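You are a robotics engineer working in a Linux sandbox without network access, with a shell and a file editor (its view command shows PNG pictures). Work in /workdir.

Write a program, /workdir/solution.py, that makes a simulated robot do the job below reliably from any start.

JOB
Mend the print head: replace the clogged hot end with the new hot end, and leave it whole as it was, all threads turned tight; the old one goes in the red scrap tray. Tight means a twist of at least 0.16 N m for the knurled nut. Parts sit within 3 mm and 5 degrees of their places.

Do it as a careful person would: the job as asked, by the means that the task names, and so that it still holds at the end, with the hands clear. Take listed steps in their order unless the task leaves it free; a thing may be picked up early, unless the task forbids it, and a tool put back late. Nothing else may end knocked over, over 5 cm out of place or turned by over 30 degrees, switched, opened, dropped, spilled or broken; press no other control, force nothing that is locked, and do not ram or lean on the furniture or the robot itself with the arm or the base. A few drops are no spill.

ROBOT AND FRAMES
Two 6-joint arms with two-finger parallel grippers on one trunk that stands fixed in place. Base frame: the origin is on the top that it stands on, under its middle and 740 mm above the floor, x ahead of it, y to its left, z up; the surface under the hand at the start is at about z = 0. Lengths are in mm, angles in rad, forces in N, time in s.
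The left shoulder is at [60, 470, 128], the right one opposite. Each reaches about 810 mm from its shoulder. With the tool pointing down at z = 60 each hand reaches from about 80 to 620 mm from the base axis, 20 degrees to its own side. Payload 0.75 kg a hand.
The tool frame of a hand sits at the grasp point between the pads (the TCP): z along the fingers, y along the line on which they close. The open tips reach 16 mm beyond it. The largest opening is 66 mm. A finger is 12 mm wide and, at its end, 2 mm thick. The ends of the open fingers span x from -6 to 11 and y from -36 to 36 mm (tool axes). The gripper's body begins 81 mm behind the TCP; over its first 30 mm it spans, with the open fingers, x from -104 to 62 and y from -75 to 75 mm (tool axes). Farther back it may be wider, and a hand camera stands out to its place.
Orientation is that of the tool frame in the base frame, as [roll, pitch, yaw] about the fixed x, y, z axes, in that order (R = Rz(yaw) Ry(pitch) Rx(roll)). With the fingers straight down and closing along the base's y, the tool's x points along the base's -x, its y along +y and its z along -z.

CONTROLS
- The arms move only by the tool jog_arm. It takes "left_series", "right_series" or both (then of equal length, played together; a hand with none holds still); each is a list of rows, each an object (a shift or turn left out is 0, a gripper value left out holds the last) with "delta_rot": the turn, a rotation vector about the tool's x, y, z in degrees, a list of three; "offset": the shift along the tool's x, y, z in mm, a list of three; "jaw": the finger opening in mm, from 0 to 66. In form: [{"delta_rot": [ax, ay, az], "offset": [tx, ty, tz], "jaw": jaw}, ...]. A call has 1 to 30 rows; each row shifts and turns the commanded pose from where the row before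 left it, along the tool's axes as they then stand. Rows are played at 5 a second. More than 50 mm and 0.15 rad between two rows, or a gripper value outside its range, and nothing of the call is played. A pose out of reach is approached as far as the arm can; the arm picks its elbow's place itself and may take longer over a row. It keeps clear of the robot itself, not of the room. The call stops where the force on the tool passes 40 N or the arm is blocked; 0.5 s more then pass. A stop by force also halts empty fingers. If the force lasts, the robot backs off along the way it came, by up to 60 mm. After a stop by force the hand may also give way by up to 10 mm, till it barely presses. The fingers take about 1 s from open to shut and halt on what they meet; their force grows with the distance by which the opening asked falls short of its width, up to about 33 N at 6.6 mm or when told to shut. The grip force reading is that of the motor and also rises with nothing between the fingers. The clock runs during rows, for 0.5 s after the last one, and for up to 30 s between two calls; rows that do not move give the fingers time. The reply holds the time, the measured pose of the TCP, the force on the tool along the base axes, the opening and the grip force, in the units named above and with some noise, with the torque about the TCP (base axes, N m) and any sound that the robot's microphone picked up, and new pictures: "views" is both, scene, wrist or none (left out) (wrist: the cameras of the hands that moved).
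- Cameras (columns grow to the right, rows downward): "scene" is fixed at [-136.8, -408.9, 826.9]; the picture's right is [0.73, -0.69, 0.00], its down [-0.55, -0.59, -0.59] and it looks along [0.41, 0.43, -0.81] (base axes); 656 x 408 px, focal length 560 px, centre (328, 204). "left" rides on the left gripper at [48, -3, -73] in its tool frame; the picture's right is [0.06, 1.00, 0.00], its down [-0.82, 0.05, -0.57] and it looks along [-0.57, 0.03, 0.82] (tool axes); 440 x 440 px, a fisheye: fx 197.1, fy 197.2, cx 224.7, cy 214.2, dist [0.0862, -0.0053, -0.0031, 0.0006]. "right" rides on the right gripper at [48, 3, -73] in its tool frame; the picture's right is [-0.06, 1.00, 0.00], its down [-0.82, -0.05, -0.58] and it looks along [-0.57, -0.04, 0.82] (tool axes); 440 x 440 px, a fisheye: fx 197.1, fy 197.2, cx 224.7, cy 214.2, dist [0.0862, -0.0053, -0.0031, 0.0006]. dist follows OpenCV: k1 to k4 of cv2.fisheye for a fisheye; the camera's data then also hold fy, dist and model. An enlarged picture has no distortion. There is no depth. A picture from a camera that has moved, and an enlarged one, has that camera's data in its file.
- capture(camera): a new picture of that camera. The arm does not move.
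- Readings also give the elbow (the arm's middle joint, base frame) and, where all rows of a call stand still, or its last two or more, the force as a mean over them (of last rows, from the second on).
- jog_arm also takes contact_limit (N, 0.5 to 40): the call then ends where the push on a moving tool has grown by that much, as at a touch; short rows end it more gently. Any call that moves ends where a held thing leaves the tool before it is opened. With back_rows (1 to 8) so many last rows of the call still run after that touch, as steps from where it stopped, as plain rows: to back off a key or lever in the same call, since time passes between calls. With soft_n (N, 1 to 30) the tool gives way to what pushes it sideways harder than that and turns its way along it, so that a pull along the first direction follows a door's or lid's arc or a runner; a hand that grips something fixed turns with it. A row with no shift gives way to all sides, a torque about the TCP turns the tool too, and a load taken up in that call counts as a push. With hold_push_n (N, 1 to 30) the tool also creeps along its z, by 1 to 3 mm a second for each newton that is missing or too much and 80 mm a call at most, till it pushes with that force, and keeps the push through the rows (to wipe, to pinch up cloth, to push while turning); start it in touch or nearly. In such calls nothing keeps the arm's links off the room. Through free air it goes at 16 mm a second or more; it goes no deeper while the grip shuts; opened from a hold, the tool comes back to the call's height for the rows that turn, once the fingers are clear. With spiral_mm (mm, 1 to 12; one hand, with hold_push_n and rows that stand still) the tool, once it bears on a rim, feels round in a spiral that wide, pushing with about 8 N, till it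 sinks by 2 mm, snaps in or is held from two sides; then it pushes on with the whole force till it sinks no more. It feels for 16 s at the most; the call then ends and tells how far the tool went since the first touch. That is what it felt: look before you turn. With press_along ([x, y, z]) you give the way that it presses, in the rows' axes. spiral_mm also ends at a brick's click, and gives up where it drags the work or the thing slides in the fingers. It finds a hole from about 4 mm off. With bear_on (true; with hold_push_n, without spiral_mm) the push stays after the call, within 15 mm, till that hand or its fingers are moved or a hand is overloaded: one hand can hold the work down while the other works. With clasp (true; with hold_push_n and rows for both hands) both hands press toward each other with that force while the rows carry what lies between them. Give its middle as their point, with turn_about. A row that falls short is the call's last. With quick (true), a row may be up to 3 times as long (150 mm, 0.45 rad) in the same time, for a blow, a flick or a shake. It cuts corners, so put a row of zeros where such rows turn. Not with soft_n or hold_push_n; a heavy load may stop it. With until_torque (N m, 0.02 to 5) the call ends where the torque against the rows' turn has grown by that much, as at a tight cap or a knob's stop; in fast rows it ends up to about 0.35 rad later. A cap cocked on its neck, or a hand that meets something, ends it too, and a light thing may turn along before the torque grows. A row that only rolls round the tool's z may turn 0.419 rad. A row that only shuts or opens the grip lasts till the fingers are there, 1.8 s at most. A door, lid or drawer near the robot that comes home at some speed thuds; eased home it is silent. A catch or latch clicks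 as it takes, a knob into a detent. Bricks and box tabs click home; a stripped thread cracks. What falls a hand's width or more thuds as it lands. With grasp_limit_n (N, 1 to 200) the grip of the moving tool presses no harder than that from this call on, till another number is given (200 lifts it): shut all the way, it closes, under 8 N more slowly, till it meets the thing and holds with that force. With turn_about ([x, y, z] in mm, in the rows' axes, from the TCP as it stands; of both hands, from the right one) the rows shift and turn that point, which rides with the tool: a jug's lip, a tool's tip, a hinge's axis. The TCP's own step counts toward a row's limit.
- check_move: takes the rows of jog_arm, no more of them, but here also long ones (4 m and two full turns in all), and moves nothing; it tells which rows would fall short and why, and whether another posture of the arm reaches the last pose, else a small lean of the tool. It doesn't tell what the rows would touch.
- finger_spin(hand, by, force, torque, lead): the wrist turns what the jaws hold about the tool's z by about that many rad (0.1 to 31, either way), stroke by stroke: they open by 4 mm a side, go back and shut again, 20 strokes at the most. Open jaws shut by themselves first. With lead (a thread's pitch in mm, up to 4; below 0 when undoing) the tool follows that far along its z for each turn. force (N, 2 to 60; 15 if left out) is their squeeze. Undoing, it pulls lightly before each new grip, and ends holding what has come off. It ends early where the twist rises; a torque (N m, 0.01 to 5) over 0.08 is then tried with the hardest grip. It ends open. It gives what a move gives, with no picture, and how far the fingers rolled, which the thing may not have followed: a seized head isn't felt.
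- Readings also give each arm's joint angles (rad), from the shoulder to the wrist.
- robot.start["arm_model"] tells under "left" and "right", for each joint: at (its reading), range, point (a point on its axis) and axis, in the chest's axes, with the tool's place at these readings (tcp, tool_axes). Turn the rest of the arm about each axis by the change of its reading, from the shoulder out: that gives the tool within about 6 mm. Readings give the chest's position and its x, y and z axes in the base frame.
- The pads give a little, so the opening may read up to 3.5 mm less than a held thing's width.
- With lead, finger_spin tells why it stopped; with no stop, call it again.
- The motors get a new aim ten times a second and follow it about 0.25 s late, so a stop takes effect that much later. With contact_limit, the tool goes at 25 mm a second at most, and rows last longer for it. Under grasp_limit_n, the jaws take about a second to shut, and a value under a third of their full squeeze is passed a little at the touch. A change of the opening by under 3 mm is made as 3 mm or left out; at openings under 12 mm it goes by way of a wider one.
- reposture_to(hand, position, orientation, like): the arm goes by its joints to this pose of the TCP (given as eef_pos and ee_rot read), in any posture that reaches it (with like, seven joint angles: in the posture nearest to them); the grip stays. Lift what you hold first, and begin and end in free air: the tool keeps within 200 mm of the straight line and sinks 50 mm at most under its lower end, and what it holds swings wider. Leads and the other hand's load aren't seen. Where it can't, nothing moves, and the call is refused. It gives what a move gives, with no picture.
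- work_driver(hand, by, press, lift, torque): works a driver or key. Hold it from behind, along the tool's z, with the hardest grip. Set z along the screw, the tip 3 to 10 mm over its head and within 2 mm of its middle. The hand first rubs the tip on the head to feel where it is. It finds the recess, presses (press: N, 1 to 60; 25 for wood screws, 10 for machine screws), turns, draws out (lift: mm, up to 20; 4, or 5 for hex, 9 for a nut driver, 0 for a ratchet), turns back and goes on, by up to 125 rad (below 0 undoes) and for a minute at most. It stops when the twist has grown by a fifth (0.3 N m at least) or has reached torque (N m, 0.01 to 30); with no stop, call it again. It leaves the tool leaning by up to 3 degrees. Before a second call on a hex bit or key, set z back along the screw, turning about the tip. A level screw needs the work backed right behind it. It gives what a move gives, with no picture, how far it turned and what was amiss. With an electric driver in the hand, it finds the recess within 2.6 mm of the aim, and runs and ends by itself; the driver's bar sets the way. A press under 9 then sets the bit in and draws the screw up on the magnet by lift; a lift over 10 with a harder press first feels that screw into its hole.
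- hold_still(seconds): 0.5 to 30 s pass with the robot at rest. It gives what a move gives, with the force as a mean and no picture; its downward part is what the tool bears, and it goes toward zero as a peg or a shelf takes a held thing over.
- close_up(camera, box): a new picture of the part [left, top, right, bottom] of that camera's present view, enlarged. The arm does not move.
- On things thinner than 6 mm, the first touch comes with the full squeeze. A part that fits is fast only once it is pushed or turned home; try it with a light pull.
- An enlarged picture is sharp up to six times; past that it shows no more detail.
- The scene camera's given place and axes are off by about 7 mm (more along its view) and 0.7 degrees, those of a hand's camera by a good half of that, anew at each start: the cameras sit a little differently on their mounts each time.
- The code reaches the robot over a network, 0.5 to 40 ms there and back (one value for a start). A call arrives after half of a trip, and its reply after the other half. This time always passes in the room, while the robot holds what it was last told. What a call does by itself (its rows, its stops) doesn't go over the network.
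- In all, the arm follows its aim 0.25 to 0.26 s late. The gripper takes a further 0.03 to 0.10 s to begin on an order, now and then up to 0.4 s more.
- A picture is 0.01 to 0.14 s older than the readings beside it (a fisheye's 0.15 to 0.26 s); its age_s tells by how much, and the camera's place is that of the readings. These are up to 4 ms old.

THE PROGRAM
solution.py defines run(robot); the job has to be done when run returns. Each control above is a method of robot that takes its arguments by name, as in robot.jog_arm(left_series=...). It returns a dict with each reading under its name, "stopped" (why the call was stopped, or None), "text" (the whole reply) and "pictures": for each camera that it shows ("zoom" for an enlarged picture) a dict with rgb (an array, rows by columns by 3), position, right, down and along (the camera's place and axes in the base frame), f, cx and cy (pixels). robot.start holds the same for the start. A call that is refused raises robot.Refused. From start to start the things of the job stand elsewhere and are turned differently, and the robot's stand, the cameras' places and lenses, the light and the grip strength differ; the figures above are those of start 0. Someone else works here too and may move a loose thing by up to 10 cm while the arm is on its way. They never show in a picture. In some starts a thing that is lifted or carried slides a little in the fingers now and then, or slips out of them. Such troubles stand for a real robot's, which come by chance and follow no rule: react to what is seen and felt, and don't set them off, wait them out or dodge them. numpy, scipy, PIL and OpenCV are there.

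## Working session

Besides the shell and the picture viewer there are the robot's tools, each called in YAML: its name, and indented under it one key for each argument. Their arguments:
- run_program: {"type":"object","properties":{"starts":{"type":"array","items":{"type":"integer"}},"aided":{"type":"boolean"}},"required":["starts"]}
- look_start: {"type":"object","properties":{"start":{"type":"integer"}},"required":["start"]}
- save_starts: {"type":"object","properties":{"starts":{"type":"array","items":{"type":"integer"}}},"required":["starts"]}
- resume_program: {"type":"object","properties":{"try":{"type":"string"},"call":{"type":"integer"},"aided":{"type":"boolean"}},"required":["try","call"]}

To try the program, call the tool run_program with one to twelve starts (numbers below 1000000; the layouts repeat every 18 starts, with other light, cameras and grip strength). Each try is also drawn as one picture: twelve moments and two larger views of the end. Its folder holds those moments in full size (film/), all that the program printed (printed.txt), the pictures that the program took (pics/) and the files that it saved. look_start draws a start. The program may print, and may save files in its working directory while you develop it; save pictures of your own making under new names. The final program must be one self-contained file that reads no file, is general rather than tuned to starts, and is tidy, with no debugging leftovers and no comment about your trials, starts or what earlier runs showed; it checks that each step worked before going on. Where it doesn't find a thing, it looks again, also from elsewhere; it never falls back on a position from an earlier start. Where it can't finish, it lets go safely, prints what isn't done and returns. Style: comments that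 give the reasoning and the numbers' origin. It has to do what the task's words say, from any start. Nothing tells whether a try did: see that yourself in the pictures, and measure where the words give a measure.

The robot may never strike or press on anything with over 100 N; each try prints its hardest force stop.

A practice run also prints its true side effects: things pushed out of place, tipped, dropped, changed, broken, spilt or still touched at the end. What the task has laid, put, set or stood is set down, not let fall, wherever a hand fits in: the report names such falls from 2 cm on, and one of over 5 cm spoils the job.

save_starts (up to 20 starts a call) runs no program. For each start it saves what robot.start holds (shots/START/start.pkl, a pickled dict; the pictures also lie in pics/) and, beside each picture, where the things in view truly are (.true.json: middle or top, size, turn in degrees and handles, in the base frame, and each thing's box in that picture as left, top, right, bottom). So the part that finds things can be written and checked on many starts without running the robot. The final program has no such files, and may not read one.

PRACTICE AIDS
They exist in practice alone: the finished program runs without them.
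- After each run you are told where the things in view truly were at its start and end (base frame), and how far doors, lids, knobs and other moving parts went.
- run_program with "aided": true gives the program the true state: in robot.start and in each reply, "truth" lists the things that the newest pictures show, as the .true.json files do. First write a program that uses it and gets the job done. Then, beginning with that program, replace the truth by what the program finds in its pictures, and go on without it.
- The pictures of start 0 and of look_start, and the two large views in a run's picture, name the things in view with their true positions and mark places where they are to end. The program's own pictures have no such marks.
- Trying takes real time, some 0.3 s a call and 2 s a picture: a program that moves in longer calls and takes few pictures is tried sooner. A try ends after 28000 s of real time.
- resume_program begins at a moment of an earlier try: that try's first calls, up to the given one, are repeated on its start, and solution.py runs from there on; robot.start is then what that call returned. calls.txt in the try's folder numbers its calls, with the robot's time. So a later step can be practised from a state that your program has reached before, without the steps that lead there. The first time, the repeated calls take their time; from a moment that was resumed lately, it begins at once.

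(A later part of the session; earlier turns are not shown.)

```bash
cd /workdir && cat src/c_vision.py src/d_kin.py
```

```text
# ---------------------------------------------------------------------------
# Seeing: a part's pose is found by laying its model's outline on the picture.
# ---------------------------------------------------------------------------


def tone(rgb):
    """Brightness, red-green and yellow-blue of colours, as logarithms: a step
    between two materials then stays the same under any exposure or cast. The
    12 grey levels that are added keep the grain of black things small."""
    r, g, b = np.moveaxis(np.log(np.asarray(rgb, np.float32) + 12), -1, 0)
    return np.stack([0.5 * (r + g + b) / 3, r - g, (r + g) / 2 - b], -1)


class View:
    """One picture, with the means to go between its pixels and camera rays."""

    def __init__(self, picture):
        self.rgb = np.ascontiguousarray(picture["rgb"])
        self.size = np.array(self.rgb.shape[1::-1])
        self.focal = np.array([picture["f"], picture.get("fy", picture["f"])])
        self.centre = np.array([picture["cx"], picture["cy"]]) - PIXEL_MIDDLE
        self.dist = picture["dist"] if picture.get("model") == "fisheye" else None
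        axes = np.array([picture["right"], picture["down"], picture["along"]], float).T
        self.told = pose(Rotation.from_matrix(axes).as_matrix(), picture["position"])
        self.smooth = cv2.GaussianBlur(self.rgb.astype(np.float32), (0, 0), 0.8)
        self.tones = tone(self.smooth)

    def bend(self, angle):
        return angle * np.polyval([*self.dist[::-1], 1.0], angle ** 2)

    def pixels(self, points):
        points = np.asarray(points, float)
        flat, deep = points[..., :2], points[..., 2:]
        if self.dist is None:
            return flat / np.maximum(deep, 1e-3) * self.focal + self.centre
        off = np.linalg.norm(flat, axis=-1, keepdims=True) + 1e-9
        return flat / off * self.bend(np.minimum(np.arctan2(off, deep), 1.6)) * self.focal + self.centre

    def rays(self, pixels):
        flat = (np.asarray(pixels, float) - self.centre) / self.focal
        off = np.linalg.norm(flat, axis=-1, keepdims=True) + 1e-9
        if self.dist is None:
            angle = np.arctan(off)
        else:
            table = np.linspace(0, 1.6, 400)
            angle = np.interp(off, self.bend(table), table)
        return np.concatenate([flat / off * np.sin(angle), np.cos(angle)], -1)

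    def holds(self, pixels, margin=0):
        inside = np.all((pixels >= margin) & (pixels <= self.size - 1 - margin), -1)
        if self.dist is not None:
            inside &= np.linalg.norm(pixels - self.centre, axis=-1) < FISHEYE_RADIUS - margin
        return inside

    def coloured(self, stuff):
        """The pixels of a material's hue, within 17 degrees and at least half
        as strong, after taking off the cast that the grey things show."""
        chroma = self.tones[..., 1:]
        grey = (np.linalg.norm(chroma, axis=2) < 0.35) & (self.smooth.min(2) > 45)
        chroma = chroma - (np.median(chroma[grey], 0) if grey.any() else 0)
        wanted = tone(COLOUR[stuff])[1:]
        part = chroma @ unit(wanted)
        return (part > 0.45 * np.linalg.norm(wanted)) & (part > 0.956 * np.linalg.norm(chroma, axis=2))

    def on_level(self, camera, pixels, height):
        """Where the rays of pixels meet the level plane at a height."""
        rays = self.rays(pixels) @ camera[:3, :3].T
        return camera[:3, 3] + rays * (height - camera[2, 3]) / np.minimum(rays[..., 2:], -0.02)

    def patches(self, camera, stuff, height):
        """Each patch of a colour as its pixels' places on a level plane, and
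        its area there (mm2)."""
        labels, _ = ndimage.label(ndimage.binary_opening(self.coloured(stuff), np.ones((2, 2))))
        found = []
        for number, window in enumerate(ndimage.find_objects(labels), 1):
            pixels = np.argwhere(labels[window] == number)[:, ::-1] + [window[1].start, window[0].start]
            cell = self.on_level(camera, pixels.mean(0) + np.array([[0, 0], [1, 0], [0, 1]]), height)
            area = len(pixels) * np.linalg.norm(np.cross(cell[1] - cell[0], cell[2] - cell[0]))
            found.append((self.on_level(camera, pixels, height), area))
        return found

    def read(self, image, pixels):
        flat = np.float32(pixels).reshape(-1, pixels.shape[-2], 2)
        values = cv2.remap(image, flat, None, cv2.INTER_LINEAR, borderMode=cv2.BORDER_REPLICATE)
        return values.reshape(pixels.shape[:-1] + image.shape[2:])


def first_hit(bodies, rays):
    """Material and distance of what each camera ray meets first. A body is a
    list of solids with its pose in the camera; a ray that misses sees the table."""
    stuff = np.full(len(rays), "table", object)
    nearest = np.full(len(rays), np.inf)
    for solids, place in bodies:
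        eye, local = inv(place)[:3, 3], rays @ place[:3, :3]
        for solid in solids:
            depth = solid.depth(eye, local)
            stuff[depth < nearest] = solid.stuff
            nearest = np.minimum(nearest, depth)
    return stuff, nearest


class Outline:
    """Points on the visible edges of a body, some five pixels apart, each with
    the step in tone that the two materials meeting there should make."""

    def __init__(self, view, solids, place, others):
        eye = inv(place)[:3, 3]
        points, along, middles, stuff, weight = [], [], [], [], []
        for solid in (s for s in solids if s.traced):
            ends = solid.corners[solid.outline(eye)]
            length = np.linalg.norm(np.diff(view.pixels(apply(place, ends)), axis=1)[:, 0], axis=1)
            for (a, b), steps in zip(ends, np.clip(length / 5, 1e-3, 60)):
                count = max(1, round(steps))
                points.append(a + np.outer((np.arange(count) + 0.5) / count, b - a))
                along += [unit(b - a)] * count
                middles += [solid.middle] * count
                stuff += [solid.stuff] * count
                weight += [steps / count] * count
        points, stuff = np.vstack(points), np.array(stuff, object)
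        seen = apply(place, points)
        pixels = view.pixels(seen)
        tangent = view.pixels(apply(place, points + 0.1 * np.array(along))) - pixels
        normals = unit(tangent[:, ::-1] * [1, -1] + 1e-12)
        inward = view.pixels(apply(place, 0.99 * points + 0.01 * np.array(middles))) - pixels
        normals *= -np.sign(np.sum(normals * inward, 1))[:, None]
        bodies = [(solids, place)] + list(others)
        inner, inner_depth = first_hit(bodies, view.rays(pixels - 2.0 * normals))
        outer, outer_depth = first_hit(bodies, view.rays(pixels + 2.5 * normals))
        distance = np.linalg.norm(seen, axis=1)
        step = tone([COLOUR[s] for s in inner]) - tone([COLOUR[s] for s in outer])
        # 6 mm: an edge is hidden by what lies that much nearer than itself.
        size = np.linalg.norm(step, axis=1)
        # Polished metal may look lighter or darker than a grey that it borders.
        either = (stuff == "shiny") & (outer != "shiny") & (size < 0.3)
        keep = ((inner == stuff) & (outer != "finger") & view.holds(pixels, 5) & (seen[:, 2] > 10)
                & (np.minimum(inner_depth, outer_depth) > distance - 6) & (either | (size > 0.15)))
        self.points, self.normals, self.step = points[keep], normals[keep], step[keep]
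        self.weight, self.either = np.array(weight)[keep], either[keep]
        self.slack = (np.array([ROUGH.get(s, 0) for s in stuff]) * view.focal[0] / distance)[keep]

    def likeness(self, view, pixels):
        """From 0 to 1: how well the picture shows each point's step at the
        pixels (points x candidates x 2). Shade and gloss change a step's size
        far more than its direction, so mostly the direction counts."""
        across = 2.0 * self.normals[:, None]
        step = view.read(view.tones, pixels - across) - view.read(view.tones, pixels + across)
        size, wanted = np.linalg.norm(step, axis=2), np.linalg.norm(self.step, axis=1)[:, None] + 1e-6
        part = np.maximum(np.einsum("nkc,nc->nk", step, self.step) / wanted, 0)
        like = np.tanh(part / (0.5 * wanted)) * (part / (size + 0.02)) ** 2
        return np.where(self.either[:, None], 0.7 * np.tanh(size / 0.12), like) * view.holds(pixels, 3)

    def match(self, view, place, reach):
        """The pixel of each point's edge within reach pixels, and its likeness."""
        pixels = view.pixels(apply(place, self.points))
        steps = np.arange(-reach, reach + 0.1, 0.5)
        like = self.likeness(view, pixels[:, None] + steps[:, None] * self.normals[:, None])
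        best = np.argmax(like * (1 - 0.3 * (steps / reach) ** 2), 1)
        rough = pixels + steps[best, None] * self.normals
        # The edge lies where the colour is half way between its two sides.
        fine = np.arange(-3.5, 3.6, 0.5)
        colours = view.read(view.smooth, rough[:, None] + fine[:, None] * self.normals[:, None]) ** LENS_GAMMA
        change = unit(colours[:, :3].mean(1) - colours[:, -3:].mean(1) + 1e-6)
        slope = np.maximum(np.einsum("nkc,nc->nk", colours[:, :-2] - colours[:, 2:], change), 0) ** 2 + 1e-9
        centre = slope @ fine[1:-1] / slope.sum(1)
        return rough + centre[:, None] * self.normals, like[np.arange(len(best)), best]


class Fit:
    """A body's pose in the camera, the share of its outline that the picture
    bears out, the count of such edge points, their mean likeness over the whole
    outline, and what they tell (an inverse covariance, in the body's axes)."""

    def __init__(self, place, share=0.0, count=0, merit=0.0, known=np.zeros((6, 6))):
        self.place, self.share, self.count, self.merit, self.known = place, share, count, merit, known


def slide(view, solids, place, others, reach):
    """Moves a body across the line of sight to where its outline fits best."""
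    outline = Outline(view, solids, place, others)
    if len(outline.points) < 8:
        return place
    pixels = view.pixels(apply(place, outline.points))
    span = np.arange(-reach, reach + 1, 3.0)
    shifts = np.stack(np.meshgrid(span, span), -1).reshape(-1, 2)
    score = outline.weight @ outline.likeness(view, pixels[:, None] + shifts)
    middle = apply(place, outline.points).mean(0)
    goal = view.rays(view.pixels(middle) + shifts[np.argmax(score)]) * np.linalg.norm(middle)
    return shift(*(goal - middle)) @ place


def fit(view, solids, guess, doubt, others=(), search=0, reaches=(12, 8, 5, 3, 3)):
    """Fits a body's pose in the camera, starting from a guess that is good to
    doubt (see spread; in the body's axes). others may hide or border it."""
    place = slide(view, solids, guess, others, search) if search else guess
    result = Fit(guess)
    for reach in reaches:
        outline = Outline(view, solids, place, others)
        if len(outline.points) < 8:
            return Fit(guess)
        target, like = outline.match(view, place, reach + round(outline.slack.max()))
        trust = outline.weight * like * (like > 0.25) / (1 + outline.slack ** 2)

        def miss(t):
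            return np.sum((view.pixels(apply(t, outline.points)) - target) * outline.normals, 1)

        # Blur and teeth may make all of the outline a little too wide or narrow.
        bias, priors = 0.0, np.r_[doubt, 0.3 + 0.6 * outline.slack.mean()] ** -2.0
        for _ in range(4):
            error = miss(place) + bias
            slopes = np.stack([(miss(place @ twist(1e-4 * e)) + bias - error) / 1e-4 for e in np.eye(6)] + [error * 0 + 1], 1)
            # Neighbouring points err alike, so each counts as good to 1 pixel only.
            weight = trust / (1 + (error / (0.25 * reach + 2 * outline.slack)) ** 2)
            known = slopes.T @ (weight[:, None] * slopes)
            strayed = np.r_[untwist(inv(guess) @ place), bias]
            step = -np.linalg.solve(known + np.diag(priors), slopes.T @ (weight * error) + strayed * priors)
            place, bias = place @ twist(step[:6]), bias + step[6]
        known = known[:6, :6] - np.outer(known[6, :6], known[6, :6]) / (known[6, 6] + priors[6])
        good = (like > 0.25) & (np.abs(miss(place) + bias) < 1.5 + outline.slack)
        count, whole = outline.weight[good].sum(), outline.weight.sum()
        result = Fit(place, count / whole, count, outline.weight[good] @ like[good] / whole, known)
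    return result


def merit(view, solids, place, others=()):
    """From 0 to 1: how well the picture shows a body at about this pose."""
    outline = Outline(view, solids, place, others)
    if len(outline.points) < 8:
        return 0.0
    return outline.weight @ outline.match(view, place, 4)[1] / outline.weight.sum()

# ---------------------------------------------------------------------------
# The arm's kinematics. Joints are counted waist, shoulder, elbow, forearm
# roll, wrist pitch, tool roll, in radians; the left arm reads its three
# turning joints with the opposite sign.
# ---------------------------------------------------------------------------

DOWN = turn("y", 180)
X, Y, Z = np.eye(3)


def hinge(axis, angle):
    i, j = (axis + 1) % 3, (axis + 2) % 3
    t = np.eye(4)
    t[i, i] = t[j, j] = np.cos(angle)
    t[j, i] = np.sin(angle)
    t[i, j] = -t[j, i]
    return t


class Chain:
    """Six joints with a wrist whose three axes meet, sized from the arm model."""

    AXES = (2, 1, 1, 0, 1, 0)
    READ = [0, 1, 3, 4, 5, 6]

    def __init__(self, start, side):
        model = start["arm_model"][side]
        points = np.array(model["point"]) + start["chest position"]
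        self.sign = np.array([-1, 1, 1, -1, 1, -1]) if side == "left" else np.ones(6)
        self.limits = np.array(model["range"])[self.READ]
        self.shoulder = points[1]
        upper = points[3] - points[1]
        self.upper, self.fore = np.linalg.norm(upper), np.linalg.norm(points[5] - points[3])
        self.hand = np.linalg.norm(np.array(model["tcp"]) - model["point"][5])
        self.lean = np.arccos(upper[2] / self.upper) * np.sign(upper[:2] @ (points[5] - points[1])[:2]) - model["at"][1]
        self.links = [shift(*self.shoulder), np.eye(4),
                      shift(self.upper * np.sin(self.lean), 0, self.upper * np.cos(self.lean)) @ turn("y", -90),
                      np.eye(4), shift(self.fore), np.eye(4), shift(self.hand) @ turn("y", 90)]

    def frames(self, q):
        """The frame behind each joint, and last the tool's."""
        t, out = np.eye(4), []
        for link, axis, angle in zip(self.links, self.AXES, q):
            t = t @ link @ hinge(axis, angle)
            out.append(t)
        return out + [t @ self.links[6]]

    def tool(self, q):
        return self.frames(q)[6]

    def jacobian(self, q):
        frames = self.frames(q)
        axes = np.array([f[:3, a] for f, a in zip(frames, self.AXES)])
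        levers = frames[6][:3, 3] - np.array([f[:3, 3] for f in frames[:6]])
        return np.hstack([np.cross(axes, levers), axes]).T

    def postures(self, tool, margin=0.0):
        """The joint angles, elbow up, that give this tool pose: none, one or two."""
        wrist = apply(tool, (0, 0, -self.hand)) - self.shoulder
        span = np.linalg.norm(wrist)
        if not 100 < span < self.upper + self.fore - 1 - 100 * margin:
            return []
        at_shoulder = np.arccos((self.upper ** 2 + span ** 2 - self.fore ** 2) / (2 * self.upper * span))
        at_wrist = np.arccos((self.fore ** 2 + span ** 2 - self.upper ** 2) / (2 * self.fore * span))
        slope = np.arccos(wrist[2] / span)
        shoulder = slope - at_shoulder - self.lean
        arm = [np.arctan2(wrist[1], wrist[0]), shoulder, slope + at_wrist - shoulder]
        r = (inv(self.frames(arm + [0, 0, 0])[5]) @ tool @ turn("y", -90))[:3, :3]
        found = [np.array(arm + [np.arctan2(s * r[1, 0], -s * r[2, 0]), s * np.arccos(np.clip(r[0, 0], -1, 1)),
                                 np.arctan2(s * r[0, 1], s * r[0, 2])]) for s in (1, -1)]
        return [q for q in found if np.all((q > self.limits[:, 0] + margin) & (q < self.limits[:, 1] - margin))]

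    def nearest(self, tool, near, margin=0.0):
        return min(self.postures(tool, margin), key=lambda q: np.abs(q - near).sum(), default=None)
```

```bash
cd /workdir && cat src/e_arm.py
```

```text
# ---------------------------------------------------------------------------
# One arm with its camera. Its readings are some millimetres and degrees off,
# so every picture of the print head (which is screwed down) teaches a filter
# where the tool truly is. All poses handed to an arm are true ones.
# ---------------------------------------------------------------------------


class Trouble(Exception):
    """A step did not work."""


class Bumped(Trouble):
    """A move through what should be free air was stopped."""


class Unreachable(Trouble):
    """An arm can't get to a pose, or not without touching something."""


class Moved(Trouble):
    """A thing is no longer where it was."""


class Dropped(Trouble):
    """The held thing has left the fingers."""


class Arm:
    # Half the band in which friction holds each joint still, and how far
    # gravity pulls it off its aim (rad), from slow sweeps of the joints.
    FRICTION = np.array([4, 9, 8, 1.5, 1.5, 4]) * 1e-3
    SAG = np.array([0, 14, 8, 0, 3, 0]) * 1e-3
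    # The filter's state: six joint offsets (rad), six joint bendings under the
    # hand's weight, the arm's base (shift, turn), the camera's turn on its
    # mount, and a rest (shift, turn) that holds only near the present posture.
    DOUBT = np.r_[np.radians([2, 1.5, 1.5, 2, 2, 2]), np.radians([0.01, 0.6, 0.6, 1, 1, 0.01]),
                  spread((8, 8, 2), (0.2, 0.2, 1)), np.radians([0.5] * 3), spread(0.8, 0.2)]

    def __init__(self, robot, side):
        self.robot, self.side = robot, side
        self.chain = Chain(robot.start, side)
        self.unlearn()
        self.sag, self.way, self.travel = self.SAG.copy(), np.zeros(6), 0.0
        self.q = self.held = None
        self.note(robot.start)
        self.aim = self.reading
        self.lens = View(robot.start["pictures"][side])
        self.mount, self.calibrated = inv(self.reading) @ self.lens.told, False

    def unlearn(self):
        self.state, self.cover = np.zeros(len(self.DOUBT)), np.diag(self.DOUBT ** 2)

    def note(self, reply):
        """Takes in the readings. The pose is read more finely than the joints."""
        self.reply = reply
        self.reading = pose(Rotation.from_euler("xyz", reply[self.side + "_ee_rot"]).as_matrix(),
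                            reply[self.side + "_eef_pos"])
        q = np.array(reply[self.side + "_joint angles"])[Chain.READ] * self.chain.sign
        slopes = self.chain.jacobian(q) * np.array([1, 1, 1, 300, 300, 300])[:, None]
        miss = gap(self.chain.tool(q), self.reading) * [1, 1, 1, 300, 300, 300]
        q = q + np.linalg.solve(slopes.T @ slopes + 300 ** 2 * 0.1 * np.eye(6), slopes.T @ miss)
        if self.q is not None:
            self.travel += np.abs(q - self.q)[:5].max()
        self.q = q
        self.opening = reply[self.side + "_gripper_width"]
        self.force, self.torque = np.array(reply[self.side + "_force"]), np.array(reply[self.side + "_wrist_torque"])
        return reply

    def true_at(self, q, state=None):
        state = self.state if state is None else state
        weight_at = apply(self.chain.tool(q), (-15, 0, -110))
        lever = [f[:3, a] @ np.cross(weight_at - f[:3, 3], -Z) / 400
                 for f, a in zip(self.chain.frames(q), Chain.AXES)]
        tool = self.chain.tool(q + state[:6] + state[6:12] * lever)
        return moved(twist(state[12:18]) @ tool, state[21:27])

    @property
    def tool(self):
        return self.true_at(self.q)

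    def camera_at(self, state):
        return self.true_at(self.q, state) @ self.mount @ twist(np.r_[0, 0, 0, state[18:21]])

    @property
    def camera(self):
        return self.camera_at(self.state)

    @property
    def eye(self):
        """The camera's pose in the tool frame."""
        return inv(self.tool) @ self.camera

    def joints_for(self, target, near):
        """The readings at which the tool truly stands at target."""
        q, asked = near, target
        for _ in range(3):
            asked = moved(asked, gap(self.true_at(q), target)) if q is not near else moved(
                target, gap(self.true_at(q), self.chain.tool(q)))
            q = self.chain.nearest(asked, q)
            if q is None:
                raise Unreachable("a pose is out of the %s arm's reach" % self.side)
        return q

    def expect(self, place):
        """Where a thing at place should show in the camera, how that depends
        on the filter's state, and how sure it is (in the thing's axes)."""
        fade = np.exp(-self.travel / 0.3)
        keep = np.r_[np.ones(21), np.full(6, fade)]
        self.state, self.travel = self.state * keep, 0.0
        self.cover = self.cover * np.outer(keep, keep) + np.diag((1 - keep ** 2) * self.DOUBT ** 2)
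        seen = inv(self.camera) @ place
        slopes = np.stack([untwist(inv(seen) @ inv(self.camera_at(self.state + 1e-4 * e)) @ place) / 1e-4
                           for e in np.eye(len(self.state))], 1)
        return seen, slopes, np.sqrt(np.diag(slopes @ self.cover @ slopes.T))

    def learn(self, place, found):
        """A Kalman step from the fit of a thing that is known to be at place."""
        noise = np.linalg.inv(found.known + 1e-6 * np.eye(6)) + np.diag(spread(0.05, 0.05) ** 2)
        seen, slopes, _ = self.expect(place)
        # The play in the gears may have shifted since the last picture.
        self.cover[21:, 21:] += np.diag(spread(0.3, 0.05) ** 2)
        gain = self.cover @ slopes.T @ np.linalg.inv(slopes @ self.cover @ slopes.T + noise)
        before = self.state
        for _ in range(3):
            miss = untwist(inv(inv(self.camera) @ place) @ found.place)
            self.state = before + gain @ (miss + slopes @ (self.state - before))
        self.cover -= gain @ slopes @ self.cover

    # -- pictures

    def picture(self):
        return View(self.robot.capture(camera=self.side)["pictures"][self.side])

    def close_up(self, points, margin=8):
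        """An enlarged picture around points that are given in the camera's
        frame. It has no distortion, so it is kept within 55 degrees (200 pixels)
        of the lens's axis, where things are not drawn out too much."""
        whole = self.lens
        pixels = whole.pixels(points)
        low = np.clip(pixels.min(0) - margin, whole.centre - 190, whole.centre + 110)
        high = np.clip(pixels.max(0) + margin, low + 70, whole.centre + 190)
        box = [float(v) for v in (*low, *high)]
        return View(self.robot.close_up(camera=self.side, box=box)["pictures"]["zoom"])

    def in_the_way(self):
        """The hand as a body that hides things from its own camera."""
        return fingers(self.opening) + PALM, inv(self.eye)

    def calibrate(self):
        """Finds the camera's place on its mount from the outline of the finger
        tips, which are darker than anything behind them."""
        picture = self.robot.close_up(camera=self.side, box=[125, 110, 325, 310])["pictures"]["zoom"]
        view = View({**picture, "rgb": np.repeat(picture["rgb"].max(2, keepdims=True), 3, 2)})
        tips = fingers(self.opening, "black", -14)
        found = max((fit(view, tips, shift(z=depth) @ inv(self.mount), spread(4, 0.4), search=48)
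                     for depth in (-8, -4, 0, 4, 8)), key=lambda f: f.share)
        if found.share > 0.8:
            self.mount, self.calibrated = inv(found.place), True
            self.unlearn()

    # -- moves

    def play(self, aims, jaw=None, rest=0, **options):
        """Sends aims (poses as the arm reads them) as rows of jog_arm. Returns
        whether a stop that the options ask for came; any other is raised."""
        aims = list(aims) + [aims[-1]] * rest
        for first in range(0, len(aims), 30):
            way = [self.aim] + aims[first:first + 30]
            steps = [untwist(inv(a) @ b) for a, b in zip(way, way[1:])]
            rows = [{"offset": s[:3].round(4).tolist(), "delta_rot": np.degrees(s[3:]).round(5).tolist()} for s in steps]
            if jaw is not None:
                rows[0]["jaw"] = float(np.clip(jaw, 0, 66))
            try:
                stopped = self.note(self.robot.jog_arm(**{self.side + "_series": rows}, **options))["stopped"]
            except self.robot.Refused as refusal:
                raise Unreachable(str(refusal))
            self.aim = way[-1]
            if stopped:
                # After a stop the robot aims at where the tool is read or, after
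                # a touch, at the nearest place on the line of the rows.
                line = [a @ twist(part * s) for a, s in zip(way, steps) for part in np.linspace(0, 1, 21)]
                nearest = min(line, key=lambda aim: np.linalg.norm(aim[:3, 3] - self.reading[:3, 3]))
                self.aim, self.way = nearest if "row's line" in stopped else self.reading, np.zeros(6)
            self.feel_load()
            if stopped:
                if "as was asked" in stopped or "amount asked" in stopped:
                    return True
                raise Bumped(stopped)
        return False

    def feel_load(self):
        """Fingers that have shut 4 mm beyond a thing's width have lost it."""
        thing = self.held
        if thing and self.opening < thing.width - 4:
            thing.last_place, self.held = self.tool @ thing.grip, None
            raise Dropped("the %s slipped out of the fingers" % thing.name)

    def line(self, q, target, speed):
        """Postures, a row apart, on the straight line from posture q to target."""
        start, postures = self.true_at(q), []
        whole = gap(start, target)
        count = int(np.ceil(max(1e-3, np.linalg.norm(whole[:3]) * 5 / speed, np.linalg.norm(whole[3:]) / 0.11)))
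        for k in range(1, count + 1):
            q = self.joints_for(moved(start, whole * k / count), q)
            postures.append(q)
        return postures

    def arc(self, q, goal, speed):
        """Postures, a row apart, with all joints turning evenly from q to goal."""
        rates = np.array([self.chain.jacobian(p) @ (goal - q) for p in np.linspace(q, goal, 7)])
        count = np.ceil(max(1e-3, np.linalg.norm(rates[:, :3], axis=1).max() * 5 / speed,
                            np.linalg.norm(rates[:, 3:], axis=1).max() / 0.11))
        return list(np.linspace(q, goal, int(count) + 1)[1:])

    def follow(self, postures, jaw=None, rest=0, **options):
        """Each joint is aimed ahead by its friction and against its sag, so
        that the tool keeps to the way. What is left over corrects the sag."""
        begun, aims = self.q, []
        for before, q in zip([begun] + postures, postures):
            self.way = np.where(np.abs(q - before) > 0.0007, np.sign(q - before), self.way)
            aims.append(self.chain.tool(q + self.way * self.FRICTION - self.sag))
        if self.play(aims, jaw, rest, **options):
            return False
        left = self.q - postures[-1]
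        if rest:
            self.sag += np.clip(left, -0.006, 0.006) * np.where(np.abs(postures[-1] - begun) > 0.004, 0.7, 0)
        return True

    def go(self, target, speed=60, jaw=None, rest=1, **options):
        """A straight move at speed mm/s; false if a touch ended it."""
        return self.follow(self.line(self.q, target, speed), jaw, rest, **options)

    def settle(self, target, point=(0, 0, 0), across=0.7, along=1.5, tries=6):
        """Nudges the joints until a point that rides with the tool is within
        across and along (mm, level and upright) of where target puts it."""
        for attempt in range(tries + 1):
            miss = apply(target, point) - apply(self.tool, point)
            tilt = np.degrees(np.linalg.norm(gap(self.tool, target)[3:]))
            done = np.hypot(*miss[:2]) < across and abs(miss[2]) < along and tilt < 1.0
            if done or attempt == tries:
                return done
            # The wrist has little friction, so the last millimetre or two are
            # left to it: half a degree of tilt does no harm.
            whole = self.joints_for(target, self.q) - self.q
            slopes = self.chain.jacobian(self.q)
            slopes[:3] += np.cross(slopes[3:].T, target[:3, :3] @ np.array(point, float)).T
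            weight = np.r_[1 / across, 1 / across, 1 / along, [1 / np.radians(0.7)] * 3]
            stiff = np.where(np.sign(whole) == self.way, 60, 30000 * self.FRICTION)
            heavy = slopes * weight[:, None]
            # Each move scatters by 0.5 mm, so only three quarters of a miss are made up.
            step = 0.75 * np.linalg.solve(heavy.T @ heavy + np.diag(stiff ** 2.0), heavy.T @ heavy @ whole)
            way = np.where(np.abs(step) > 0.0008, np.sign(step), self.way)
            aim = self.chain.nearest(self.aim, self.q) + step + 0.7 * (way - self.way) * self.FRICTION
            self.way = way
            self.play([self.chain.tool(aim)], rest=1)

    def relax(self):
        """Takes back half of the lead against friction; a joint that keeps it
        all creeps on by some millimetres while the hand rolls."""
        self.play([self.chain.tool(self.chain.nearest(self.aim, self.q) - 0.5 * self.way * self.FRICTION)])
        self.way = 0.5 * self.way

    def roll(self, to, step=23, rest=1, **options):
        """Turns the last joint alone to an angle; 23 degrees is about the most for a row."""
        degrees = to - np.degrees(self.chain.nearest(self.aim, self.q)[5])
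        count = int(np.ceil(abs(degrees) / step + 1e-6))
        aims = [self.aim @ turn("z", degrees * (k + 1) / count) for k in range(count)]
        return self.play(aims, rest=rest, **options)

    def jaws(self, opening):
        self.play([self.aim], opening, rest=2)
        return self.opening
```

```bash
cd /workdir && cat src/f_bench.py
```

```text
# ---------------------------------------------------------------------------
# The bench: what stands where, and how it is found.
# ---------------------------------------------------------------------------


def levelled(place):
    """The same place and heading, flat on the table."""
    return shift(*place[:2, 3]) @ turn("z", heading(place[:3, 0]))


def corners(solids, place):
    return apply(place, np.vstack([s.corners for s in solids]))


def head_guesses(view, camera):
    """Places for the print head: two orange patches as far apart as its nuts.
    Each pair comes twice, since the rail may be on either side."""
    nuts = [points.mean(0) for points, area in view.patches(camera, "orange", 121) if 250 < area < 1400]
    return [shift(*(a + b)[:2] / 2) @ turn("z", heading(a - b) - 90) for a in nuts for b in nuts
            if abs(np.linalg.norm(a - b) - 56) < 9 and np.linalg.norm(a[:2]) < 550]


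def bare_table(view, camera):
    """The pixels that show bare table: wide, smooth areas of about the colour
    of the widest. Shadows have soft edges and so belong to it; paper is a third
    brighter and is cut off by its own edge."""
    soft = cv2.GaussianBlur(view.tones, (0, 0), 1.0)
    edges = np.sqrt(sum(np.sum(np.gradient(soft * [3, 1, 1], axis=k) ** 2, 2) for k in (0, 1)))
    pixels = np.stack(np.meshgrid(*map(np.arange, view.size)), -1)
    near = view.holds(pixels, 3) & (np.linalg.norm(view.on_level(camera, pixels, 0) - (220, 0, 0), axis=2) < 520)
    grey = near & (np.linalg.norm(soft[..., 1:], axis=2) < 0.4) & (view.smooth.min(2) > 40)
    if not grey.any():
        return grey
    smooth = grey & (edges < max(0.03, 3.5 * np.percentile(edges[grey], 30)))
    labels, count = ndimage.label(ndimage.binary_opening(smooth, np.ones((3, 3))))
    if not count:
        return smooth
    numbers = np.arange(1, count + 1)
    sizes = ndimage.sum(smooth, labels, numbers)
    tones = np.stack([ndimage.median(soft[..., k], labels, numbers) for k in range(3)], 1)
    off = tones - tones[np.argmax(sizes)]
    alike = (off[:, 0] > -0.2) & (off[:, 0] < 0.08) & (np.linalg.norm(off[:, 1:], axis=1) < 0.09)
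    return ndimage.binary_dilation(np.r_[False, alike & (sizes > 400)][labels], iterations=2)


class Thing:
    """A loose part. Its place is None while it is lost; grip is its pose in the
    tool frame while it is held, and width the opening that holds it."""

    # How far a guess from a picture may be off, in the part's own axes.
    DOUBT = spread((4, 4, 2), (1, 1, 5))

    def __init__(self, name, solids):
        self.name, self.solids = name, solids
        self.points = sprinkle(solids, 8)
        self.place = self.last_place = self.grip = None
        self.width = 0.0


def long_way(points):
    """The level pose of the smallest rectangle round some points, x along it."""
    (x, y), (length, width), degrees = cv2.minAreaRect(np.float32(points[:, :2]))
    return shift(x, y) @ turn("z", degrees + 90 * (length < width))


class Tray(Thing):
    def guesses(self, view, camera):
        return [long_way(points) for points, area in view.patches(camera, "red", 28) if area > 5000]


class Extruder(Thing):
    def guesses(self, view, camera):
        return [long_way(points) @ turn("z", way) for points, area in view.patches(camera, "teal", 31)
                if 1800 < area < 5500 for way in (90, -90)]


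class Nut(Thing):
    DOUBT = spread((4, 4, 1), (0.3, 0.3, 0.1))

    def guesses(self, view, camera):
        return [shift(*points.mean(0)[:2]) for points, area in view.patches(camera, "orange", 11) if 300 < area < 1000]


class HotEnd(Thing):
    DOUBT = spread((3, 4, 4), (6, 4, 0.1))

    def guesses(self, view, camera):
        """From each blue patch of a sock's size, the likeliest ways for the rest.
        On the table it rests on flange and fins, 84 degrees from upright; it
        is steeper where it leans on something."""
        found = []
        for points, area in view.patches(camera, "blue", 10):
            if 60 < area < 520:
                ways = [shift(*points.mean(0)) @ turn("z", azimuth) @ turn("y", tilt) @ shift(z=44)
                        for azimuth in range(0, 360, 15) for tilt in (84,)]
                found += sorted(ways, key=lambda w: -merit(view, self.solids, inv(camera) @ w))[:2]
        return found


class Bench:
    """The print head, the loose parts, the leaflet and a map of the table."""

    CELL, CORNER = 4.0, np.array([-40.0, -480.0])
    UNSEEN, FREE, TAKEN = 0, 1, 2
    # What else lies on the table (the parts of another kit) is about this high.
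    CLUTTER = 35.0

    def __init__(self):
        self.head, self.leaflet = None, []
        self.nuts = [Nut("knurled nut", NUT), Nut("knurled nut", NUT)]
        self.extruder, self.tray = Extruder("extruder", EXTRUDER), Tray("scrap tray", TRAY)
        self.old, self.new = HotEnd("clogged hot end", CLOGGED), HotEnd("new hot end", HOT_END)
        self.things = self.nuts + [self.extruder, self.tray, self.old, self.new]
        self.map = np.zeros((150, 225), int)
        self.cells = np.stack(np.meshgrid(*map(np.arange, self.map.shape), [0], indexing="ij"), -1)[:, :, 0] * self.CELL
        self.cells[..., :2] += self.CORNER
        self.to_clutter = np.full(self.map.shape, 99.0)

    def seat(self, thing):
        """Where a part sits in the whole print head."""
        if thing in self.nuts:
            return self.head @ shift(0, STUD * (2 * self.nuts.index(thing) - 1), DECK + 33)
        return self.head @ shift(z=DECK)

    def seated(self, thing):
        """Whether a part is within 2 mm and 3 degrees of its seat; a nut may
        be anywhere on its thread. Only the extruder has a front."""
        if thing.place is None:
            return False
        off = inv(self.seat(thing)) @ thing.place
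        return (np.hypot(*off[:2, 3]) < 2 and -2 < off[2, 3] < (THREAD + 2 if thing in self.nuts else 2)
                and angle_between(off[:3, 2], Z) < 3 and (thing is not self.extruder or abs(heading(off[:3, 0])) < 3))

    def under(self, thing):
        """What a thing may lie in, and so is no obstacle to handling it."""
        return [self.tray] if thing is self.old else []

    def bodies(self, without=()):
        """Solids and place of all that stands still."""
        fixed = [(TRUNK, np.eye(4))] + self.leaflet
        if self.head is not None and "head" not in without:
            fixed += [(FRAME, self.head), (STAND, self.head)]
        return fixed + [(t.solids, t.place) for t in self.things if t.place is not None and t not in without]

    def seen_by(self, arm, without=()):
        """The same in an arm's camera, with the hand and what it holds."""
        bodies = [(solids, inv(arm.camera) @ place) for solids, place in self.bodies(without)] + [arm.in_the_way()]
        if arm.held and arm.held not in without:
            bodies.append((arm.held.solids, inv(arm.eye) @ arm.held.grip))
        return bodies

    def on_map(self, values, points):
        index = np.round((points[..., :2] - self.CORNER) / self.CELL).astype(int)
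        return values[tuple(np.moveaxis(np.clip(index, 0, np.array(self.map.shape) - 1), -1, 0))]

    def chart(self, arm, view):
        """Enters in the map what a picture shows of the table."""
        points = apply(inv(arm.camera), self.cells)
        pixels = view.pixels(points)
        bare = view.read(bare_table(view, arm.camera).astype(np.float32), pixels) > 0.5
        stuff, _ = first_hit(self.seen_by(arm), unit(points.reshape(-1, 3)))
        # Known things and the hand hide the table, give or take three cells.
        hidden = ndimage.binary_dilation((stuff != "table").reshape(self.map.shape), iterations=3)
        # Rays over 50 degrees from upright would draw small things out too far.
        steep = np.linalg.norm(self.cells[..., :2] - arm.camera[:2, 3], axis=2) < 1.2 * arm.camera[2, 3]
        shown = view.holds(pixels, 8) & steep
        self.map[shown & ~hidden & ~bare] = self.TAKEN
        self.map[shown & bare & (stuff == "table").reshape(self.map.shape)] = self.FREE
        self.forget(np.zeros(self.map.shape, bool))

    def forget(self, cells):
        """Strikes clutter from some cells of the map, and specks everywhere."""
        taken = ndimage.binary_opening((self.map == self.TAKEN) & ~cells, np.ones((2, 2)))
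        self.map[(self.map == self.TAKEN) & ~taken] = self.UNSEEN
        self.to_clutter = np.minimum(ndimage.distance_transform_edt(~taken) * self.CELL, 99.0)

    def put(self, thing, place):
        """Notes a thing's place; clutter that the map had there was the thing."""
        thing.place = thing.last_place = place
        level = self.cells.reshape(-1, 3) + apply(place, thing.points.mean(0))[2] * Z
        self.forget(self.distance(level, [(thing.solids, place)]).reshape(self.map.shape) < 20)

    def find_leaflet(self):
        """The leaflet stands behind the head and leans away from it, rising 2 mm
        for each 1. Its foot is the longest line with free table before it and
        none behind; it ends where the table shows behind that line."""
        along, best = np.arange(-500, 500, self.CELL), (25, None, None)
        for degrees in range(-36, 37, 2):
            frame = self.head @ turn("z", degrees)
            lines = np.stack(np.meshgrid(np.arange(62, 400, self.CELL), along, [0], indexing="ij"), -1)[:, :, 0]
            state = self.on_map(self.map, apply(frame, lines))
            foot = (state[:-7] == self.FREE) & (state[2:-5] == self.TAKEN) & (state[7:] == self.TAKEN)
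            row = np.argmax(foot.sum(1))
            if foot[row].sum() > best[0]:
                stretches, _ = ndimage.label(state[row + 4] != self.FREE)
                stretch = along[stretches == np.argmax(np.bincount(stretches[foot[row]])[1:]) + 1]
                best = foot[row].sum(), frame @ shift(lines[row, 0, 0]), (stretch[0] - 15, stretch[-1] + 15)
        if best[1] is not None:
            side = [(0, 0), (200, 0), (200, 270), (135, 270)]
            self.leaflet = [([Solid("label", *[[(x, y, z) for x, z in side] for y in best[2]], traced=False)], best[1])]

    @staticmethod
    def distance(points, bodies):
        """From each point to the nearest body; a little short near edges."""
        nearest = np.full(len(points), np.inf)
        for solids, place in bodies:
            local = apply(inv(place), points)
            for solid in solids:
                nearest = np.minimum(nearest, (local @ solid.normals.T - solid.offsets).max(1))
        return nearest

    def room(self, points, without=()):
        """The least distance of some points from all that is on the table."""
        clutter = np.maximum(self.on_map(self.to_clutter, points), points[:, 2] - self.CLUTTER)
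        return min(self.distance(points, self.bodies(without)).min(), clutter.min())

    def free_spots(self, radius):
        """Places on the table, seen to be bare, for a thing of some radius: the
        roomiest first and, of like ones, those near the print head. The strip
        along the table's edge and the lane beside the head, where a hand comes
        in level, are left out."""
        cells = self.cells[::3, ::3].reshape(-1, 3)
        seen = ndimage.distance_transform_edt(self.map == self.FREE)[::3, ::3].ravel() * self.CELL
        room = np.minimum(seen + 10, self.distance(cells + 5 * Z, self.bodies())) - radius
        x, y, _ = apply(inv(self.head), cells).T
        score = np.minimum(room, 35) - 0.05 * np.hypot(x, y) - 25 * (x > -75 - radius)
        good = (room > 14) & (cells[:, 0] > 45 + radius)
        return [shift(*cell) for cell in cells[good][np.argsort(-score[good])]]

    # -- looking

    def sight_head(self, arm, view=None):
        """Teaches an arm where it is from a picture of the print head."""
        seen, _, doubt = arm.expect(self.head)
        parts = [self.extruder] if self.seated(self.extruder) else []
        solids = FRAME + (placed(EXTRUDER, inv(self.head) @ self.extruder.place) if parts else [])
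        view = view or arm.close_up(corners(solids, seen))
        reach = 2.5 * np.linalg.norm(doubt[:3]) * view.focal[0] / np.linalg.norm(seen[:3, 3])
        found = fit(view, solids, seen, 2 * doubt + spread(1, 0.3), self.seen_by(arm, parts + ["head"]),
                    search=min(3 * round(reach / 3), 60) if reach > 9 else 0)
        if found.share < 0.55 or found.count < 40:
            return False
        arm.learn(self.head, found)
        return True

    def measure(self, arm, thing, place, doubt):
        """Fits a thing that is near place in an enlarged picture."""
        seen = inv(arm.camera) @ place
        view = arm.close_up(corners(thing.solids, seen), margin=14)
        others = self.seen_by(arm, [thing])
        found = max((fit(view, thing.solids, seen, doubt, others, search) for search in (0, 48)), key=lambda f: f.merit)
        found.place = arm.camera @ found.place
        return found

    def spot(self, arm, view, thing):
        """Searches a whole picture for a thing, and notes its place if it is there."""
        others, fits = self.seen_by(arm, [thing]), []
        for guess in thing.guesses(view, arm.camera):
            middle = apply(guess, thing.points.mean(0))[None]
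            if np.linalg.norm(middle) < 560 and self.distance(middle, self.bodies([thing, self.tray]))[0] > 3:
                fits.append(fit(view, thing.solids, inv(arm.camera) @ guess, thing.DOUBT, others, reaches=(5, 3, 3)))
        for rough in sorted(fits, key=lambda f: -f.share)[:3]:
            if rough.share > 0.5:
                found = self.measure(arm, thing, arm.camera @ rough.place, thing.DOUBT)
                if found.share > 0.6 and found.count > 30:
                    self.put(thing, found.place)
                    return True
        return False
```

```bash
cd /workdir && cat src/g_hands.py
```

```text
# ---------------------------------------------------------------------------
# Handling: ways through free air, finding, picking up and setting down.
# ---------------------------------------------------------------------------


# The middle of the pads, in the tool frame.
PAD = np.array([3.0, 0.0, 9.0])


class Grasp:
    """A tool pose in a thing's frame, the thing's width there, the opening for
    the way in, and how much room (mm) it is worth to use a better one."""

    def __init__(self, tool, width, opening, cost=0.0):
        self.tool, self.width, self.opening, self.cost = tool, width, opening, cost


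class Hands:
    HOVER = 70.0
    # Tool places from which a wrist camera overlooks the work, best first.
    LOOKOUTS = [("right", (200, -150, 260)), ("left", (210, 150, 260)), ("right", (270, -20, 240)),
                ("left", (300, 110, 250)), ("right", (150, -20, 240)), ("right", (260, -250, 240))]

    def __init__(self, robot):
        self.arms = {side: Arm(robot, side) for side in ("right", "left")}
        self.right = self.arms["right"]
        self.bench = Bench()
        self.working = None

    # -- ways

    def outline(self, arm, opening=None):
        """Points on a hand and its load, in the tool frame."""
        points = hand_points(round(arm.opening if opening is None else opening))
        return np.vstack([points, apply(arm.held.grip, arm.held.points)]) if arm.held else points

    @staticmethod
    def easy(arm, q):
        """A wall may stand close beside an arm, so its upper arm leans that way
        by 0.25 rad at most; a wrist that is nearly straight can't follow rows."""
        return q[1] * max(abs(np.sin(q[0])), 0.3) > -0.25 and q[4] > 0.3

    def posture(self, arm, target):
        """The easy posture for a tool pose, with 0.12 rad to spare in each joint."""
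        return next((q for q in arm.chain.postures(target, 0.12) if self.easy(arm, q)), None)

    def crossings(self, arm, start, goal, height):
        """Ways from one posture to another, as the postures to pass through:
        directly, or by way of the print head, where there is room to roll."""
        yield [start, goal]
        hub = None if self.bench.head is None else self.posture(arm, shift(z=height) @ self.bench.head @ DOWN)
        if hub is not None:
            yield [start, np.r_[hub[:5], start[5]], np.r_[hub[:5], goal[5]], goal]

    def travel(self, arm, target, jaw=None, speed=150):
        """Up, across and down to target, no higher than it takes to pass
        everything by 12 mm (the trunk by less, if an end is that near to it)."""
        if self.working not in (None, arm):
            self.rest(self.working)
        self.working = arm
        near = self.posture(arm, target)
        if near is None:
            raise Unreachable("a pose is out of the %s arm's reach" % arm.side)
        points, here = self.outline(arm, max(arm.opening, jaw or 0)), arm.tool
        spare = min(12, *(self.bench.room(apply(shift(z=300) @ end, points)) - 3 for end in (here, target)))
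        cramped = not self.easy(arm, arm.q)

        def free(q):
            passing = apply(arm.true_at(q), points)
            return (cramped or self.easy(arm, q)) and passing[:, 2].min() > 12 and self.bench.room(passing) > spare

        for height in np.arange(min(here[2, 3], target[2, 3]), 360, 15):
            try:
                up = arm.line(arm.q, shift(z=max(height - here[2, 3], 0)) @ here, 80)
                above = arm.joints_for(shift(z=max(height - target[2, 3], 0)) @ target, near)
                down = arm.line(above, target, 80)
            except Unreachable:
                continue
            for stops in self.crossings(arm, up[-1], above, height):
                across = [q for a, b in zip(stops, stops[1:]) for q in arm.arc(a, b, speed)]
                if all(map(free, across)):
                    if jaw is not None and height > here[2, 3]:
                        arm.follow(up)
                        up = []
                    return arm.follow(up + across + down, jaw, rest=2)
        raise Unreachable("the %s arm finds no free way" % arm.side)

    def rest(self, arm):
        """Takes an arm off the work, to above the leaflets and to its own side."""
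        self.working = None
        self.travel(arm, shift(380, np.sign(arm.chain.shoulder[1]) * 420, 320) @ DOWN, speed=200)
        self.working = None

    # -- finding

    def look_from(self, side, place):
        arm = self.arms[side]
        self.travel(arm, shift(*place) @ DOWN, jaw=66, speed=200)
        if not arm.calibrated:
            arm.calibrate()
        return arm, arm.picture()

    def find_head(self, arm, view):
        bench, fits = self.bench, []
        seats = [shift(0, side * STUD, DECK + 33) for side in (1, -1)]
        whole = FRAME + placed(EXTRUDER, shift(z=DECK)) + placed(NUT, seats[0]) + placed(NUT, seats[1])
        for guess in head_guesses(view, arm.camera):
            fits.append(fit(view, whole, inv(arm.camera) @ guess, spread(8, 4), [arm.in_the_way()], search=9))
        found = max(fits, key=lambda f: f.share, default=None)
        if found is None or found.share < 0.7:
            return False
        # The picture tells how the camera is tilted; with that known, the
        # head's place is taken anew and the arm's base is put back on its own.
        bench.head = levelled(arm.camera @ found.place)
        arm.learn(bench.head, found)
        bench.head = levelled(inv(twist(arm.state[12:18] * [1, 1, 0, 0, 0, 1])) @ bench.head)
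        arm.state[[12, 13, 17]] = 0
        for thing in bench.nuts + [bench.extruder, bench.old]:
            thing.place = bench.seat(thing)
        return True

    def survey(self):
        """Finds the print head, the tray, the new hot end and the leaflet."""
        bench, sides, found = self.bench, set(), False
        self.rest(self.arms["left"])
        for side, place in self.LOOKOUTS:
            arm, view = self.look_from(side, place)
            if bench.head is None and not self.find_head(arm, view):
                continue
            bench.sight_head(arm, view)
            bench.sight_head(arm)
            for thing in (bench.tray, bench.new):
                if thing.place is None:
                    bench.spot(arm, view, thing)
            bench.chart(arm, view)
            sides.add(side)
            found = self.right.calibrated and bench.tray.place is not None and bench.new.place is not None
            if found and len(sides) == 2 and self.arms["left"].calibrated:
                break
        if not found:
            raise Trouble("the print head, the scrap tray or the new hot end is not to be seen")
        bench.find_leaflet()

    def find(self, thing):
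        """Looks for a thing from above where it was last, then from all lookouts."""
        thing.place, views = None, list(self.LOOKOUTS)
        if thing.last_place is not None:
            x, y, _ = apply(thing.last_place, thing.points.mean(0))
            sides = sorted(self.arms, key=lambda side: self.arms[side] is not self.working)
            views = [(side, (np.clip(x + 20, 150, 290), y, 200)) for side in sides] + views
        for side, place in views:
            try:
                arm, view = self.look_from(side, place)
            except Unreachable:
                continue
            self.bench.sight_head(arm, view)
            if self.bench.spot(arm, view, thing):
                self.bench.chart(arm, view)
                return
        raise Trouble("the %s is not to be seen" % thing.name)

    # -- picking up

    def way_in(self, arm, thing, place, grasp):
        """The least room that a hand has on its way to a grasp; none if the arm
        doesn't reach. The finger tips may come within a millimetre of the table."""
        ways = [place @ grasp.tool @ shift(z=-back) for back in (0, 15, 35, self.HOVER)]
        if any(self.posture(arm, tool) is None for tool in ways[::3]):
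            return -np.inf
        points = np.vstack([apply(tool, hand_points(grasp.opening)) for tool in ways])
        return min(self.bench.room(points, [thing, *self.bench.under(thing)]), 2 * points[:, 2].min())

    def choose(self, thing, place, grasps, arms, spare=2):
        """The arm and grasp with the most room (up to 8 mm) for their cost, or
        None if no hand would pass with so many mm to spare."""
        best, choice = -np.inf, None
        for grasp in sorted(grasps, key=lambda g: g.cost):
            for arm in (arm for arm in arms if arm.calibrated):
                worth = (arm is self.working) - grasp.cost
                if worth + 8 > best:
                    room = self.way_in(arm, thing, place, grasp)
                    if room > spare and worth + min(room, 8) > best:
                        best, choice = worth + min(room, 8), (arm, grasp)
        return choice

    def approach(self, arm, thing, grasp):
        """Brings the open fingers round a thing, looking at it twice on the way.
        False if it is no longer where it was."""
        bench = self.bench
        self.travel(arm, thing.place @ grasp.tool @ shift(z=-self.HOVER), jaw=grasp.opening)
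        for back in (22, 0):
            if bench.seated(thing):
                if not bench.sight_head(arm):
                    raise Trouble("the print head is not to be made out")
            else:
                found = bench.measure(arm, thing, thing.place, thing.DOUBT)
                strayed = np.abs(apply(found.place, thing.points) - apply(thing.place, thing.points)).max()
                if found.share < 0.55:
                    thing.place = None
                    return False
                bench.put(thing, found.place)
                if strayed > 12 or self.way_in(arm, thing, thing.place, grasp) < 0.5:
                    return False
            target = thing.place @ grasp.tool @ shift(z=-back)
            if not back:
                arm.settle(target @ shift(z=-22), PAD, 1.2, 2.5, tries=4)
            if not arm.go(target, **({} if back else {"contact_limit": 18})):
                arm.go(target @ shift(z=-30))
                return False
        arm.settle(target, PAD, 1.0, 1.0)
        return True

    def take(self, arm, thing, grasp):
        """Notes that the shut fingers hold a thing. They have centred it and
        turned it square to themselves; the rest is as it lay."""
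        off = untwist(inv(arm.tool) @ thing.place @ grasp.tool) * [1, 0, 1, 0, 1, 0]
        thing.grip, thing.width = twist(off) @ inv(grasp.tool), grasp.width
        thing.last_place, thing.place, arm.held = thing.place, None, thing

    def pick(self, thing, grasps, arms, lift=30):
        """Picks a thing up and returns the arm that holds it."""
        for _ in range(6):
            if thing.place is None:
                self.find(thing)
            choice = self.choose(thing, thing.place, grasps, arms)
            if choice is None:
                raise Unreachable("there is no room to grip the %s" % thing.name)
            arm, grasp = choice
            if not self.approach(arm, thing, grasp):
                continue
            if abs(arm.jaws(0) - grasp.width) < 2.5:
                self.take(arm, thing, grasp)
                if not arm.go(shift(z=lift) @ arm.tool, speed=40, contact_limit=25):
                    raise Bumped("the %s is caught on something" % thing.name)
                return arm
            arm.jaws(grasp.opening)
            arm.go(arm.tool @ shift(z=-self.HOVER))
        raise Trouble("the %s can't be gripped" % thing.name)

    def check_grip(self, arm):
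        """Measures how the held thing sits: it can slide along the pads and
        turn about the line on which they close."""
        thing = arm.held
        solids, seen = placed(thing.solids, thing.grip), inv(arm.eye)
        view = arm.close_up(corners(solids, seen), margin=20)
        others = self.bench.seen_by(arm, [thing])
        found = fit(view, solids, seen, spread((3, 0.3, 3), (0.5, 5, 0.5)), others, reaches=(24, 12, 8, 5, 3, 3))
        if found.share < 0.5:
            return False
        thing.grip = arm.eye @ found.place @ thing.grip
        return True

    # -- setting down

    def release(self, arm, back=45):
        thing = arm.held
        thing.place = thing.last_place = arm.tool @ thing.grip
        arm.held, here = None, arm.tool
        arm.jaws(thing.width + 14)
        arm.go(here @ shift(z=-back))

    def lay(self, arm, places):
        """Sets the held thing down on the first of some places (a function that
        lists them anew from the map) that the hand can reach and that is still
        free when it gets there."""
        thing, bench = arm.held, self.bench

        def fits(place):
            tools = [shift(z=rise) @ place @ inv(thing.grip) for rise in (0, 25, self.HOVER)]
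            points = self.outline(arm, thing.width + 14)
            return all(self.posture(arm, tool) is not None for tool in tools) and all(
                bench.room(apply(tool, points), bench.under(thing)) > 8 for tool in tools)

        for _ in range(5):
            place = next(filter(fits, places()), None)
            if place is None:
                break
            self.travel(arm, shift(z=self.HOVER) @ place @ inv(thing.grip), speed=120)
            view, planned = arm.picture(), place
            for tray in bench.under(thing):
                within = inv(tray.place) @ place
                if not bench.spot(arm, view, tray):
                    raise Moved("the scrap tray has gone")
                place = tray.place @ within
            bench.chart(arm, view)
            self.check_grip(arm)
            if np.linalg.norm(gap(planned, place)[:3]) > 15 or not fits(place):
                continue
            tool = place @ inv(thing.grip)
            arm.go(shift(z=10) @ tool)
            arm.settle(shift(z=10) @ tool, PAD, 2.0, 1.5, tries=3)
            # The arm is soft: it has touched down once it stays behind its aim.
            for depth in (2, 5, 8, 11):
                arm.go(shift(z=-depth) @ tool, speed=25)
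                if arm.tool[2, 3] > tool[2, 3] - depth + 1.5:
                    break
            self.release(arm)
            return
        raise Trouble("there is no free place for the %s" % thing.name)
```

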